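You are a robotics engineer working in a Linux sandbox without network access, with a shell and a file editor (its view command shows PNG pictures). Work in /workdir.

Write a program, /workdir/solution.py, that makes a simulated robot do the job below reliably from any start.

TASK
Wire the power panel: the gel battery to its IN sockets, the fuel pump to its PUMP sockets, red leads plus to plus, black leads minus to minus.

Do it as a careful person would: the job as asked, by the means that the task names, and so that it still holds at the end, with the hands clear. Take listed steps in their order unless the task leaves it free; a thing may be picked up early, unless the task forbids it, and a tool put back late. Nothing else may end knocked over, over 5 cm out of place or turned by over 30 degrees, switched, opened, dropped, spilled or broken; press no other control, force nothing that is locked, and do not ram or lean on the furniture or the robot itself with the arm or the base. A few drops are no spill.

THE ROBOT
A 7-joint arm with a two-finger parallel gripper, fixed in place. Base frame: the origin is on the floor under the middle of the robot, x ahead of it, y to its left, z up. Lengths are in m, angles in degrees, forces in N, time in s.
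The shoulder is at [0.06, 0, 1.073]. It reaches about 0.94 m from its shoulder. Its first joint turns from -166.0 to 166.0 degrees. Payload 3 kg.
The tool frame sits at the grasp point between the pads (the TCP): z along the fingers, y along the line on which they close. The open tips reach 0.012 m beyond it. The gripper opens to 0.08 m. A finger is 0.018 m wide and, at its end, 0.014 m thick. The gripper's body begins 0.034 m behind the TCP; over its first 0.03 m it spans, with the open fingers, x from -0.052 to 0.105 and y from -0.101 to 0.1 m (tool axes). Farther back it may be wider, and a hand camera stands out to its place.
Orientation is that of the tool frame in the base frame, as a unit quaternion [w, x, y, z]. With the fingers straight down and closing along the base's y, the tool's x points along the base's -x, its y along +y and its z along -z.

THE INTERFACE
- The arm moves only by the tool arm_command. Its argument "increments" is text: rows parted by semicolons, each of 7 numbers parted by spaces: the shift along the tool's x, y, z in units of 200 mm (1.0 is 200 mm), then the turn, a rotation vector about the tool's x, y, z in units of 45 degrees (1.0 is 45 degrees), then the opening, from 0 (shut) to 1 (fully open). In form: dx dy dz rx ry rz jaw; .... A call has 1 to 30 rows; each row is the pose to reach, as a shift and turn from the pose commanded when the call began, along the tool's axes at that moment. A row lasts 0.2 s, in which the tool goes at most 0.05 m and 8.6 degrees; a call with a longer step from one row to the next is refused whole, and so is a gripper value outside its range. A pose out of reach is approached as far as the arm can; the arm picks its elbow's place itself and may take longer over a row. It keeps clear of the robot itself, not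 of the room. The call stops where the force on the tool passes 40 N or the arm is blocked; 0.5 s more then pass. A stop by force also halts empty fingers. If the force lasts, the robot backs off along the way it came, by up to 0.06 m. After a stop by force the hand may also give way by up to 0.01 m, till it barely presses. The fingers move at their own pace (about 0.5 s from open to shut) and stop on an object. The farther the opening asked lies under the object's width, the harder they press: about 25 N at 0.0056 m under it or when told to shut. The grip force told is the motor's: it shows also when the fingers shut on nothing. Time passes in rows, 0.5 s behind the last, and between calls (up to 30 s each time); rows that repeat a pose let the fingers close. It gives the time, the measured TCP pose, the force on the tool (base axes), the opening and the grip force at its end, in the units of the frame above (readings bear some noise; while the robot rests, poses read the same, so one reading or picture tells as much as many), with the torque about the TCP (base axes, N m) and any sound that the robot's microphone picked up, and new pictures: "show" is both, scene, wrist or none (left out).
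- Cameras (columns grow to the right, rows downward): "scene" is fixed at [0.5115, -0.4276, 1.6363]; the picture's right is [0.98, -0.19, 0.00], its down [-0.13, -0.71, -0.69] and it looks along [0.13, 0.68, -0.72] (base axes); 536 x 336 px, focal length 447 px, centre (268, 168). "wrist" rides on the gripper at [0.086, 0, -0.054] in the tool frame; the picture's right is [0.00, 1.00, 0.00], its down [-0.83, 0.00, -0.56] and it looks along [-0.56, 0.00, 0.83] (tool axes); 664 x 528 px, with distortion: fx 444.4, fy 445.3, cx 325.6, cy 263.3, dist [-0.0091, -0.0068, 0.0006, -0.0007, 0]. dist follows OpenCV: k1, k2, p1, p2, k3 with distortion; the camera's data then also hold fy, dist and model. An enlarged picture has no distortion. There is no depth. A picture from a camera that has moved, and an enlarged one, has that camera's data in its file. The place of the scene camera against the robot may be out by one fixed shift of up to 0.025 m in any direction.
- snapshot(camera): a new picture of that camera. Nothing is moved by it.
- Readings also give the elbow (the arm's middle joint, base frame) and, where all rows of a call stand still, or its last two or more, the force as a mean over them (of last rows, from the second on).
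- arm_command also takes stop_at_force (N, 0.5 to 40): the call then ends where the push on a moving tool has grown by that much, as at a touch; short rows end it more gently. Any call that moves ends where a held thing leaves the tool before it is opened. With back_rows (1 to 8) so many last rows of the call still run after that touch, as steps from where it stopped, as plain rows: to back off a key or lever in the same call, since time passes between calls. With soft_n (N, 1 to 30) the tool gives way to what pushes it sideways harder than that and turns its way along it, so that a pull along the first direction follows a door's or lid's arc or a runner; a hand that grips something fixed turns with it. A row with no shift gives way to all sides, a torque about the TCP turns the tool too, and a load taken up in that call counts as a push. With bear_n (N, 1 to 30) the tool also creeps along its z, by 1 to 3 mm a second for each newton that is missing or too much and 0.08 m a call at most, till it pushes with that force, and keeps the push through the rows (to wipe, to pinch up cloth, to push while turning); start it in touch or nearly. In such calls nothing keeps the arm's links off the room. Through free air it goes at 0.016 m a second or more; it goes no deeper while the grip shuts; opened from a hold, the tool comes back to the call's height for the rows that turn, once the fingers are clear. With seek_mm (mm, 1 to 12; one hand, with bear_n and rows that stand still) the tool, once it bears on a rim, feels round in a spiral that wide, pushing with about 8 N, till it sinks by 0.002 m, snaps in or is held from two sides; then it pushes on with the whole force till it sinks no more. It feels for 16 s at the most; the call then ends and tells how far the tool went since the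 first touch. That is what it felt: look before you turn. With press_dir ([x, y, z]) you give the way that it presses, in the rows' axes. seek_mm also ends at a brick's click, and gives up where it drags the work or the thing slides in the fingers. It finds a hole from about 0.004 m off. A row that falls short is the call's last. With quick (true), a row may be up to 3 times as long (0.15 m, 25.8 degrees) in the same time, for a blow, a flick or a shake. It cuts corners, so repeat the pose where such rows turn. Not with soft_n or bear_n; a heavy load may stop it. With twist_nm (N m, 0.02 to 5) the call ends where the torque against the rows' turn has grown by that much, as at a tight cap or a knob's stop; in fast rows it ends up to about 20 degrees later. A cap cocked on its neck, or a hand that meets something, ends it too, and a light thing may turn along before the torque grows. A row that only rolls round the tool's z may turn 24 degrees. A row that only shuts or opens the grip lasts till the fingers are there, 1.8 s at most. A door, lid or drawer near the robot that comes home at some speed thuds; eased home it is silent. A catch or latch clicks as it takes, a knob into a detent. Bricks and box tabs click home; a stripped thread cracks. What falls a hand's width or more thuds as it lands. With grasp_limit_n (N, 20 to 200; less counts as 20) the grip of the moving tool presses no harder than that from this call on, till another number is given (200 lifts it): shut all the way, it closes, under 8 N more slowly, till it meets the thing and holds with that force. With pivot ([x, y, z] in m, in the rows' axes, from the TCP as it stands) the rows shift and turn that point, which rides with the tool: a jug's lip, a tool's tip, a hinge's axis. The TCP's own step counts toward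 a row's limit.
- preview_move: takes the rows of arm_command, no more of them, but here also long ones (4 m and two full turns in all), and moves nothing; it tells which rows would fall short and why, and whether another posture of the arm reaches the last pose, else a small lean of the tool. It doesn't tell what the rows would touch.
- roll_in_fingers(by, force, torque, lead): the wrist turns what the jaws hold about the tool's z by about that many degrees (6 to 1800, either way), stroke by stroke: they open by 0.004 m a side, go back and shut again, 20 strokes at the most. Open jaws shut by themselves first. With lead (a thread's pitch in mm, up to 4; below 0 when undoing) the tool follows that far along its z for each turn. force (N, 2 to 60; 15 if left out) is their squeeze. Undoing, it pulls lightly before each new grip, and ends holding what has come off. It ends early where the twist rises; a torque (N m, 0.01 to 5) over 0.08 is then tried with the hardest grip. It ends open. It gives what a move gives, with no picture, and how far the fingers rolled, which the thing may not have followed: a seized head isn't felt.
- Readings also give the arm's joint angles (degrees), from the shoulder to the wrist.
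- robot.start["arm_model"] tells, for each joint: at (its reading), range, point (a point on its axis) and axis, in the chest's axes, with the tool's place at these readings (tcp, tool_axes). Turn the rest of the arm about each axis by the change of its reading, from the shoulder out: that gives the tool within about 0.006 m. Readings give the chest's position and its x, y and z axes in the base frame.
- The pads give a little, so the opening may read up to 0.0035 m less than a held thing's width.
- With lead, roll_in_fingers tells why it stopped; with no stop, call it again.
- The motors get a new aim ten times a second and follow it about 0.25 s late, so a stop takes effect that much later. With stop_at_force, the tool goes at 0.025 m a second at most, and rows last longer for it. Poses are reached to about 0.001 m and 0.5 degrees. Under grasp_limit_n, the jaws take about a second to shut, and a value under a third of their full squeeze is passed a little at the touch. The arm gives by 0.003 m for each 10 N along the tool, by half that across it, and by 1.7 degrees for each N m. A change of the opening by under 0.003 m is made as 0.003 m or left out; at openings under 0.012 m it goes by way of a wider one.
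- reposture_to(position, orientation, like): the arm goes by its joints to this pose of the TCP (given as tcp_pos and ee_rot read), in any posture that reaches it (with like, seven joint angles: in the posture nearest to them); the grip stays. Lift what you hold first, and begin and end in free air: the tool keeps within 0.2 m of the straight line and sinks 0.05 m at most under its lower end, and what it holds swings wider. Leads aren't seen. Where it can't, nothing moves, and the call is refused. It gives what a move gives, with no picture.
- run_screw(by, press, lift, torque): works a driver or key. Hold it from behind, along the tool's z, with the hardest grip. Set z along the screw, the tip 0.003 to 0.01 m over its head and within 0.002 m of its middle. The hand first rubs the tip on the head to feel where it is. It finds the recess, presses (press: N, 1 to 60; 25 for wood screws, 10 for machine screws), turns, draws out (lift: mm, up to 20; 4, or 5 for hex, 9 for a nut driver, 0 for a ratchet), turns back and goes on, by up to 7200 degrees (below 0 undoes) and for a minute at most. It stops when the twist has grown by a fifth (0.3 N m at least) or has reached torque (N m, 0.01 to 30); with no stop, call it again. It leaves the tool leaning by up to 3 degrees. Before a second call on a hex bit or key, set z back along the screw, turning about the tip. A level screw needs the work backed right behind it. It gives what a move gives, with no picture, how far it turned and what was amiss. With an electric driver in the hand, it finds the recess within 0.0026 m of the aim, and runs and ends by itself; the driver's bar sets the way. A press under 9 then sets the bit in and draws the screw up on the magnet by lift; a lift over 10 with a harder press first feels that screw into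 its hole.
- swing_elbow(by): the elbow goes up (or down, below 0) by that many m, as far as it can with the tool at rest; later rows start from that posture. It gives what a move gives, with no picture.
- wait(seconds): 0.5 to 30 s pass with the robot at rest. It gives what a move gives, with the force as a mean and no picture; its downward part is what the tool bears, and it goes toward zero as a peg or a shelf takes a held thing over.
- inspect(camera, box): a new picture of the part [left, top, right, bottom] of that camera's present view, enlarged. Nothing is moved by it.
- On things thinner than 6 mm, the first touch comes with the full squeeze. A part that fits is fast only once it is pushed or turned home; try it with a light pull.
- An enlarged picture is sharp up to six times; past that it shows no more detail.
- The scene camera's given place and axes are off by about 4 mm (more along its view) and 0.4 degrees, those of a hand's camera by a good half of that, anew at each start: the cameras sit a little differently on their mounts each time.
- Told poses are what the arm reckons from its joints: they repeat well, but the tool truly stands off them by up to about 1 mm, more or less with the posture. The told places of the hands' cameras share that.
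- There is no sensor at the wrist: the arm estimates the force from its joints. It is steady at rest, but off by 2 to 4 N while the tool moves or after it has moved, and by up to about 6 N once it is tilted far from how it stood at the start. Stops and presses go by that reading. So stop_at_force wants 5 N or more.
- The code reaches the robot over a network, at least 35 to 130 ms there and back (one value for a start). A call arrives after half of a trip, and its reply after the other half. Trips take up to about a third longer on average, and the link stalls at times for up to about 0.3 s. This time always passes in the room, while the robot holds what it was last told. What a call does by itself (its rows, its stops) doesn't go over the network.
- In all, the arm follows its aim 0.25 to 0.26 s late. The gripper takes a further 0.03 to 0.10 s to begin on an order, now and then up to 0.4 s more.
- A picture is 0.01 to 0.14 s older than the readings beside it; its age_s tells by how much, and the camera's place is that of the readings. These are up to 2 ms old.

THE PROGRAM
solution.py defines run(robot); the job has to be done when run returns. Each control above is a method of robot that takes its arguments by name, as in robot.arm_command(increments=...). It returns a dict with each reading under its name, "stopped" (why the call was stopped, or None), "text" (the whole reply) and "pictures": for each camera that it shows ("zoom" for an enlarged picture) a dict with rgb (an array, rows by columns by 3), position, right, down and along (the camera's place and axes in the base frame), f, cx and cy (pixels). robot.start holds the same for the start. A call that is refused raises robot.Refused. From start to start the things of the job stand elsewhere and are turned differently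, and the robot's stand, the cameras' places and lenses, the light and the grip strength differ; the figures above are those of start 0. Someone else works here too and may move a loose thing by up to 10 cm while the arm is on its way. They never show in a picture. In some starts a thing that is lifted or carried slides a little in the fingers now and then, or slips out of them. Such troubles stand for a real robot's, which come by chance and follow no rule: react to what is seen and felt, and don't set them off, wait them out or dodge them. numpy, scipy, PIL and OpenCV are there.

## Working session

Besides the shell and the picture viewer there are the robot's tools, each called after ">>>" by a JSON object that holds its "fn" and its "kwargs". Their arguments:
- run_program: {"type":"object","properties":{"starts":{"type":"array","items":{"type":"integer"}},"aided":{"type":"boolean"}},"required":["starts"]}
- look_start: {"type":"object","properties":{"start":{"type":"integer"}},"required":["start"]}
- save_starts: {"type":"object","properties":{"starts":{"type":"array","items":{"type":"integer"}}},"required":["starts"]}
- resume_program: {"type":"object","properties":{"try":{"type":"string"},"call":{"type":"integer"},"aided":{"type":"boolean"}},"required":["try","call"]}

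Start 0 reads:
time: 0.0
tcp_pos: [0.3976, -0.0433, 1.1291]
ee_rot: [0.0, 0.0, 1.0, 0.0]
contact_force: [0.0, 0.0, 0.0]
moment: [0.0, 0.0, 0.0]
opening: 0.0801
grip_force: 0.1
joint angles: [-4.9, -39.9, -2.0, 146.7, -1.3, 73.1, -6.0]
elbow: [-0.079, 0.009, 1.368]
chest position: [-0.0001, 0.0001, 1.073]
chest axes: [[1.0, 0.0004, 0.0], [-0.0004, 1.0, 0.0], [0.0, 0.0, 1.0]]
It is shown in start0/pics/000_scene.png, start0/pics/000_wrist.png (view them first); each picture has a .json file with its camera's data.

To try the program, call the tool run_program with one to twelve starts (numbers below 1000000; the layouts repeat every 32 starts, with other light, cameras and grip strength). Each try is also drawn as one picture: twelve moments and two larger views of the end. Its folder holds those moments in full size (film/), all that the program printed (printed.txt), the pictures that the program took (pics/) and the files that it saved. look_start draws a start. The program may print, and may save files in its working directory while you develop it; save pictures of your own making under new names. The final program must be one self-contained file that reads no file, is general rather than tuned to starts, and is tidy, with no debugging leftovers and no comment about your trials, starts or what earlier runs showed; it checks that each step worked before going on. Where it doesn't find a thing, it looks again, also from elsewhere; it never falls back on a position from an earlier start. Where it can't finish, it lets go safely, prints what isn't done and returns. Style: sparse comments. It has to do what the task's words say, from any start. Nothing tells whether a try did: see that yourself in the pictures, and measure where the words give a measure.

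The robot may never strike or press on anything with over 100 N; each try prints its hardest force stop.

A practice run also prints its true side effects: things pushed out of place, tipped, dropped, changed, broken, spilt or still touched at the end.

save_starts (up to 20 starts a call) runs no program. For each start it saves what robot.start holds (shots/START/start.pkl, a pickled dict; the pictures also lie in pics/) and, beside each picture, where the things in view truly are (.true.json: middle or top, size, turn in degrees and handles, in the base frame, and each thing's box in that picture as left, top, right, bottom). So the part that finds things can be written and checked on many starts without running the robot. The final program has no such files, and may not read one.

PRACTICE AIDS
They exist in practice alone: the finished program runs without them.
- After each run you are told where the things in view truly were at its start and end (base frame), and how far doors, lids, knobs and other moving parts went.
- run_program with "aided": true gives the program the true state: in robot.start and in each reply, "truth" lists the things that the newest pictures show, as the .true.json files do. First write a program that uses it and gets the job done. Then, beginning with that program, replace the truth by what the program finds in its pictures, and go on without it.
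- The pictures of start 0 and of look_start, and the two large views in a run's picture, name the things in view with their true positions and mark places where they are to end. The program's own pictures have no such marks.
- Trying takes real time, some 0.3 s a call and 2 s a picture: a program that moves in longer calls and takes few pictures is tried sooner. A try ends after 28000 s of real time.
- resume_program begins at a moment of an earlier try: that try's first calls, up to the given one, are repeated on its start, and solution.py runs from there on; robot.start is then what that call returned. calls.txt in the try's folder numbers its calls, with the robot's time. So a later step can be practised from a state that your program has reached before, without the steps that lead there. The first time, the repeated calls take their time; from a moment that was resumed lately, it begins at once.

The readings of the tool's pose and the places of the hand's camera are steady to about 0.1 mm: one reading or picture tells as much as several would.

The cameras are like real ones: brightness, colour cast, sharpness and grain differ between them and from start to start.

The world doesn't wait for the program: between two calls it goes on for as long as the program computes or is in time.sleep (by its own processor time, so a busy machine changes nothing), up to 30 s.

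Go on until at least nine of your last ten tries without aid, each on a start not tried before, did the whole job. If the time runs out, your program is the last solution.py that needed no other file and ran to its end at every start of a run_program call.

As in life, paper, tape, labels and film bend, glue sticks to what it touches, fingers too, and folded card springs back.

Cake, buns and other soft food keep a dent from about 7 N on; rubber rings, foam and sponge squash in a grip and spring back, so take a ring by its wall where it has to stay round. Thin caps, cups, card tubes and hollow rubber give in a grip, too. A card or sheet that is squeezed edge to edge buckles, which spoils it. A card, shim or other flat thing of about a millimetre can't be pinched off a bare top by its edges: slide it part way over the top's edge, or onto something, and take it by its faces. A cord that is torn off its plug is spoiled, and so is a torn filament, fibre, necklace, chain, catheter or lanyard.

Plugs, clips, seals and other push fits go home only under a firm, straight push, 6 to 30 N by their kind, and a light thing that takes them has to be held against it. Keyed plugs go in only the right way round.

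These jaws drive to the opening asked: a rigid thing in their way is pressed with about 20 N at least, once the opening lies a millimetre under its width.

```bash
cd /workdir; ls -laR . | head -50; cat start0/pics/*.json; nproc; free -g; python3 -c "import numpy, scipy, cv2, PIL; print(numpy.__version__, scipy.__version__, cv2.__version__, PIL.__version__)"; python3 --version; pip list 2>/dev/null
```

```text
.:
total 16
drwxr-xr-x  4 agent agent 4096 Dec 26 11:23 .
drwxr-xr-x 22 root  root  4096 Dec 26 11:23 ..
drwxr-xr-x  2 agent agent 4096 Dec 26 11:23 pics
drwxr-xr-x  3 agent agent 4096 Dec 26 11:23 start0

./pics:
total 8
drwxr-xr-x 2 agent agent 4096 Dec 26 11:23 .
drwxr-xr-x 4 agent agent 4096 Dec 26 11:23 ..

./start0:
total 12
drwxr-xr-x 3 agent agent 4096 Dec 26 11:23 .
drwxr-xr-x 4 agent agent 4096 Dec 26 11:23 ..
drwxr-xr-x 2 agent agent 4096 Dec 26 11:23 pics

./start0/pics:
total 808
drwxr-xr-x 2 agent agent   4096 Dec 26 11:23 .
drwxr-xr-x 3 agent agent   4096 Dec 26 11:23 ..
-rw-r--r-- 1 agent agent    199 Jan  1  1970 000_scene.json
-rw-r--r-- 1 agent agent 318755 Jan  1  1970 000_scene.png
-rw-r--r-- 1 agent agent    278 Jan  1  1970 000_wrist.json
-rw-r--r-- 1 agent agent 489995 Jan  1  1970 000_wrist.png
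{"position": [0.5115, -0.4276, 1.6363], "right": [0.9825, -0.1861, 0.0], "down": [-0.1348, -0.7116, -0.6895], "along": [0.1283, 0.6775, -0.7243], "f": 447.1, "cx": 268.0, "cy": 168.0, "age_s": 0.101}{"position": [0.3106, -0.0438, 1.1833], "right": [0.0009, 1.0, -0.0004], "down": [0.8276, -0.0006, 0.5612], "along": [0.5612, -0.0009, -0.8276], "f": 444.4, "cx": 325.6, "cy": 263.3, "fy": 445.3, "dist": [-0.0091, -0.0068, 0.0006, -0.0007, 0], "model": "radial", "age_s": 0.101}2
               total        used        free      shared  buff/cache   available
Mem:               3           0           3           0           0           3
Swap:              0           0           0
2.3.5 1.16.1 4.12.0 12.3.0
Python 3.13.15
```

View /workdir/start0/pics/000_scene.png

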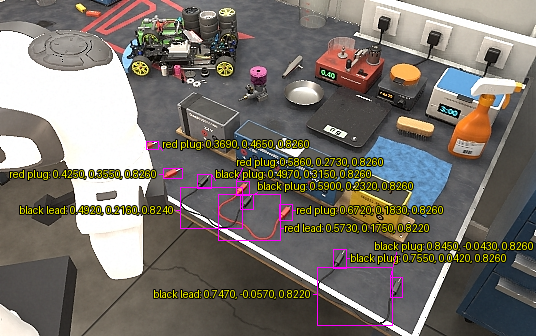

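View /workdir/start0/pics/000_wrist.png

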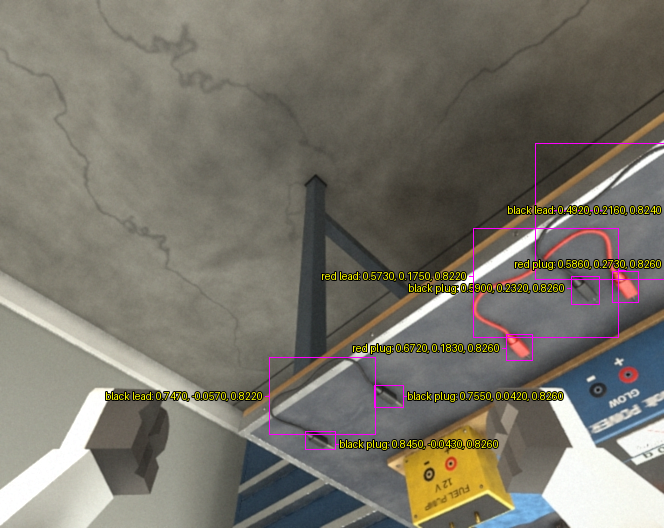

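>>> {"fn": "save_starts", "kwargs": {"starts": [0,1,2,3,4,5,6,7,8,9,10,11,12,13,14,15]}}

```text
shots/0: start.pkl, pics/000_scene.true.json, pics/000_wrist.true.json
shots/1: start.pkl, pics/000_scene.true.json, pics/000_wrist.true.json
shots/2: start.pkl, pics/000_scene.true.json, pics/000_wrist.true.json
shots/3: start.pkl, pics/000_scene.true.json, pics/000_wrist.true.json
shots/4: start.pkl, pics/000_scene.true.json, pics/000_wrist.true.json
shots/5: start.pkl, pics/000_scene.true.json, pics/000_wrist.true.json
shots/6: start.pkl, pics/000_scene.true.json, pics/000_wrist.true.json
shots/7: start.pkl, pics/000_scene.true.json, pics/000_wrist.true.json
shots/8: start.pkl, pics/000_scene.true.json, pics/000_wrist.true.json
shots/9: start.pkl, pics/000_scene.true.json, pics/000_wrist.true.json
shots/10: start.pkl, pics/000_scene.true.json, pics/000_wrist.true.json
shots/11: start.pkl, pics/000_scene.true.json, pics/000_wrist.true.json
shots/12: start.pkl, pics/000_scene.true.json, pics/000_wrist.true.json
shots/13: start.pkl, pics/000_scene.true.json, pics/000_wrist.true.json
shots/14: start.pkl, pics/000_scene.true.json, pics/000_wrist.true.json
shots/15: start.pkl, pics/000_scene.true.json, pics/000_wrist.true.json
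```

>>> {"fn": "look_start", "kwargs": {"start": 1}}

```text
time: 0.0
tcp_pos: [0.3085, 0.2271, 1.184]
ee_rot: [0.0, 0.001, 1.0, 0.0]
contact_force: [0.0, 0.0, 0.0]
moment: [0.0, 0.0, 0.0]
opening: 0.08
grip_force: 0.1
joint angles: [43.2, -40.7, -0.6, 139.2, -0.4, 81.4, 42.9]
elbow: [-0.0441, -0.0991, 1.3659]
chest position: [-0.0001, 0.0001, 1.073]
chest axes: [[1.0, 0.0, 0.0], [0.0, 1.0, 0.0], [0.0, 0.0, 1.0]]
pictures: runs/002_start1/pics/000_scene.png, runs/002_start1/pics/000_wrist.png
```

```bash
cd /workdir; ls -R shots/0; cat shots/0/pics/*.true.json; python3 -c "
import pickle
d=pickle.load(open('shots/0/start.pkl','rb'))
for k,v in d.items():
    if k=='pictures':
        for c,p in v.items(): print(c,{a:(b if a!='rgb' else b.shape) for a,b in p.items()})
    else: print(k,':',v)
"
```

```text
shots/0:
pics
start.pkl

shots/0/pics:
000_scene.json
000_scene.png
000_scene.true.json
000_wrist.json
000_wrist.png
000_wrist.true.json
{"time_s": 0.0, "things": [{"name": "red plug", "centre": [0.369, 0.465, 0.826], "size": [0.012, 0.012, 0.042], "yaw": -63.0, "tilt": 90, "foot_top_z": [0.82, 0.832], "box": [146, 141, 158, 149]}, {"name": "red plug", "centre": [0.425, 0.355, 0.826], "size": [0.012, 0.012, 0.042], "yaw": -63.0, "tilt": 90, "foot_top_z": [0.82, 0.832], "box": [163, 168, 182, 178]}, {"name": "black lead", "centre": [0.492, 0.216, 0.824], "corners": [[0.57, 0.21, 0.827], [0.478, 0.293, 0.826], [0.434, 0.254, 0.822], [0.532, 0.164, 0.825]], "top_z": 0.827, "box": [180, 187, 242, 228]}, {"name": "black plug", "centre": [0.497, 0.315, 0.826], "size": [0.012, 0.012, 0.042], "yaw": -42.0, "tilt": 90, "foot_top_z": [0.82, 0.832], "box": [197, 174, 211, 188]}, {"name": "black plug", "centre": [0.59, 0.232, 0.826], "size": [0.012, 0.012, 0.042], "yaw": -42.0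, "tilt": 88, "foot_top_z": [0.82, 0.833], "box": [240, 194, 253, 209]}, {"name": "red lead", "centre": [0.573, 0.175, 0.822], "corners": [[0.565, 0.253, 0.826], [0.518, 0.213, 0.822], [0.609, 0.118, 0.822], [0.651, 0.163, 0.826]], "top_z": 0.826, "box": [218, 194, 280, 240]}, {"name": "red plug", "centre": [0.586, 0.273, 0.826], "size": [0.012, 0.012, 0.042], "yaw": -46.0, "tilt": 90, "foot_top_z": [0.82, 0.832], "box": [236, 181, 249, 195]}, {"name": "red plug", "centre": [0.672, 0.183, 0.826], "size": [0.012, 0.012, 0.042], "yaw": -46.0, "tilt": 90, "foot_top_z": [0.82, 0.832], "box": [279, 204, 292, 220]}, {"name": "black lead", "centre": [0.747, -0.057, 0.822], "corners": [[0.826, -0.064, 0.826], [0.735, 0.02, 0.826], [0.691, -0.018, 0.822], [0.786, -0.11, 0.822]], "top_z": 0.826, "box": [317, 267, 392, 325]}, {"name": "black plug", "centre": [0.755, 0.042, 0.826], "size": [0.012, 0.012, 0.042], "yaw": -43.0, "tilt": 90, "foot_top_z": [0.82, 0.832], "box": [333, 249, 346, 268]}, {"name": "black plug", "centre": [0.845, -0.043, 0.826], "size": [0.012, 0.012, 0.042], "yaw": -43.0, "tilt": 90, "foot_top_z": [0.82, 0.832], "box": [390, 277, 402, 297]}]}{"time_s": 0.0, "things": [{"name": "red plug", "centre": [0.369, 0.465, 0.826], "size": [0.012, 0.012, 0.042], "yaw": -63.0, "tilt": 90, "foot_top_z": [0.82, 0.832]}, {"name": "red plug", "centre": [0.425, 0.355, 0.826], "size": [0.012, 0.012, 0.042], "yaw": -63.0, "tilt": 90, "foot_top_z": [0.82, 0.832]}, {"name": "black lead", "centre": [0.492, 0.216, 0.824], "corners": [[0.57, 0.21, 0.827], [0.478, 0.293, 0.826], [0.434, 0.254, 0.822], [0.532, 0.164, 0.825]], "top_z": 0.827, "box": [535, 143, 668, 279]}, {"name": "black plug", "centre": [0.497, 0.315, 0.826], "size": [0.012, 0.012, 0.042], "yaw": -42.0, "tilt": 90, "foot_top_z":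 [0.82, 0.832]}, {"name": "black plug", "centre": [0.59, 0.232, 0.826], "size": [0.012, 0.012, 0.042], "yaw": -42.0, "tilt": 88, "foot_top_z": [0.82, 0.833], "box": [571, 276, 599, 304]}, {"name": "red lead", "centre": [0.573, 0.175, 0.822], "corners": [[0.565, 0.253, 0.826], [0.518, 0.213, 0.822], [0.609, 0.118, 0.822], [0.651, 0.163, 0.826]], "top_z": 0.826, "box": [473, 228, 618, 337]}, {"name": "red plug", "centre": [0.586, 0.273, 0.826], "size": [0.012, 0.012, 0.042], "yaw": -46.0, "tilt": 90, "foot_top_z": [0.82, 0.832], "box": [612, 271, 638, 302]}, {"name": "red plug", "centre": [0.672, 0.183, 0.826], "size": [0.012, 0.012, 0.042], "yaw": -46.0, "tilt": 90, "foot_top_z": [0.82, 0.832], "box": [506, 334, 532, 360]}, {"name": "black lead", "centre": [0.747, -0.057, 0.822], "corners": [[0.826, -0.064, 0.826], [0.735, 0.02, 0.826], [0.691, -0.018, 0.822], [0.786, -0.11, 0.822]], "top_z": 0.826, "box": [269, 357, 375, 434]}, {"name": "black plug", "centre": [0.755, 0.042, 0.826], "size": [0.012, 0.012, 0.042], "yaw": -43.0, "tilt": 90, "foot_top_z": [0.82, 0.832], "box": [374, 385, 403, 407]}, {"name": "black plug", "centre": [0.845, -0.043, 0.826], "size": [0.012, 0.012, 0.042], "yaw": -43.0, "tilt": 90, "foot_top_z": [0.82, 0.832], "box": [305, 431, 335, 449]}]}stopped : None
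text : time: 0.0
tcp_pos: [0.3976, -0.0433, 1.1291]
ee_rot: [0.0, 0.0, 1.0, 0.0]
contact_force: [0.0, 0.0, 0.0]
moment: [0.0, 0.0, 0.0]
opening: 0.0801
grip_force: 0.1
joint angles: [-4.9, -39.9, -2.0, 146.7, -1.3, 73.1, -6.0]
elbow: [-0.079, 0.009, 1.368]
chest position: [-0.0001, 0.0001, 1.073]
chest axes: [[1.0, 0.0004, 0.0], [-0.0004, 1.0, 0.0], [0.0, 0.0, 1.0]]
time : 0.0
tcp_pos : [0.3976, -0.0433, 1.1291]
ee_rot : [0.0, 0.0, 1.0, 0.0]
contact_force : [0.0, 0.0, 0.0]
moment : [0.0, 0.0, 0.0]
opening : 0.0801
grip_force : 0.1
joint angles : [-4.9, -39.9, -2.0, 146.7, -1.3, 73.1, -6.0]
elbow : [-0.079, 0.009, 1.368]
chest position : [-0.0001, 0.0001, 1.073]
chest axes : [[1.0, 0.0004, 0.0], [-0.0004, 1.0, 0.0], [0.0, 0.0, 1.0]]
scene {'position': array([ 0.5115, -0.4276,  1.6363]), 'right': array([ 0.9825, -0.1861,  0.    ]), 'down': array([-0.1348, -0.7116, -0.6895]), 'along': array([ 0.1283,  0.6775, -0.7243]), 'f': 447.1, 'cx': 268.0, 'cy': 168.0, 'age_s': 0.101, 'rgb': (336, 536, 3)}
wrist {'position': array([ 0.3106, -0.0438,  1.1833]), 'right': array([ 9.e-04,  1.e+00, -4.e-04]), 'down': array([ 8.276e-01, -6.000e-04,  5.612e-01]), 'along': array([ 0.5612, -0.0009, -0.8276]), 'f': 444.4, 'cx': 325.6, 'cy': 263.3, 'fy': 445.3, 'dist': array([-0.0091, -0.0068,  0.0006, -0.0007,  0.    ]), 'model': 'radial', 'age_s': 0.101, 'rgb': (528, 664, 3)}
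arm_model : {'at': [-4.89, -39.9, -2.03, 146.74, -1.33, 73.13, -5.99], 'range': [[-164.0, 164.0], [-99.0, 99.0], [-164.0, 164.0], [6.0, 174.0], [-164.0, 164.0], [-33.0, 179.0], [-209.0, 119.0]], 'point': [[0.06, 0.0, 0.0], [0.06, 0.0, 0.0], [-0.142, 0.0173, 0.2424], [-0.0792, 0.009, 0.2953], [0.3098, -0.0342, 0.263], [0.3098, -0.0342, 0.263], [0.3974, -0.0435, 0.156]], 'axis': [[0.0, 0.0, 1.0], [0.0852, 0.9964, 0.0], [-0.6392, 0.0547, 0.7671], [0.1122, 0.9934, 0.0227], [0.9518, -0.1009, -0.2898], [0.1055, 0.9944, 0.0004], [0.0005, 0.0004, -1.0]], 'slides': [False, False, False, False, False, False, False], 'tcp': [0.3974, -0.0434, 0.056], 'tool_axes': [[-1.0, 0.0011, -0.0005], [0.0011, 1.0, 0.0004], [0.0005, 0.0004, -1.0]]}
```

>>> {"fn": "save_starts", "kwargs": {"starts": [16,17,18,19,20,21,22,23,24,25,26,27,28,29,30,31]}}

```text
shots/16: start.pkl, pics/000_scene.true.json, pics/000_wrist.true.json
shots/17: start.pkl, pics/000_scene.true.json, pics/000_wrist.true.json
shots/18: start.pkl, pics/000_scene.true.json, pics/000_wrist.true.json
shots/19: start.pkl, pics/000_scene.true.json, pics/000_wrist.true.json
shots/20: start.pkl, pics/000_scene.true.json, pics/000_wrist.true.json
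shots/21: start.pkl, pics/000_scene.true.json, pics/000_wrist.true.json
shots/22: start.pkl, pics/000_scene.true.json, pics/000_wrist.true.json
shots/23: start.pkl, pics/000_scene.true.json, pics/000_wrist.true.json
shots/24: start.pkl, pics/000_scene.true.json, pics/000_wrist.true.json
shots/25: start.pkl, pics/000_scene.true.json, pics/000_wrist.true.json
shots/26: start.pkl, pics/000_scene.true.json, pics/000_wrist.true.json
shots/27: start.pkl, pics/000_scene.true.json, pics/000_wrist.true.json
shots/28: start.pkl, pics/000_scene.true.json, pics/000_wrist.true.json
shots/29: start.pkl, pics/000_scene.true.json, pics/000_wrist.true.json
shots/30: start.pkl, pics/000_scene.true.json, pics/000_wrist.true.json
shots/31: start.pkl, pics/000_scene.true.json, pics/000_wrist.true.json
```

```bash
cd /workdir; mkdir -p v; cat > mont.py <<'E'
import pickle, numpy as np, cv2, sys
from PIL import Image
def load(s): return pickle.load(open(f'shots/{s}/start.pkl','rb'))
for g in range(4):
    ims=[]
    for s in range(g*8,g*8+8):
        im=load(s)['pictures']['scene']['rgb'].copy()
        im=cv2.resize(im,(804,504),interpolation=cv2.INTER_CUBIC)
        cv2.putText(im,str(s),(5,25),0,1,(0,255,0),2)
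        ims.append(im)
    Image.fromarray(np.vstack([np.hstack(ims[i:i+2]) for i in range(0,8,2)])).save(f'v/m{g}.png')
E
python3 mont.py
```

```text
(no output)
```

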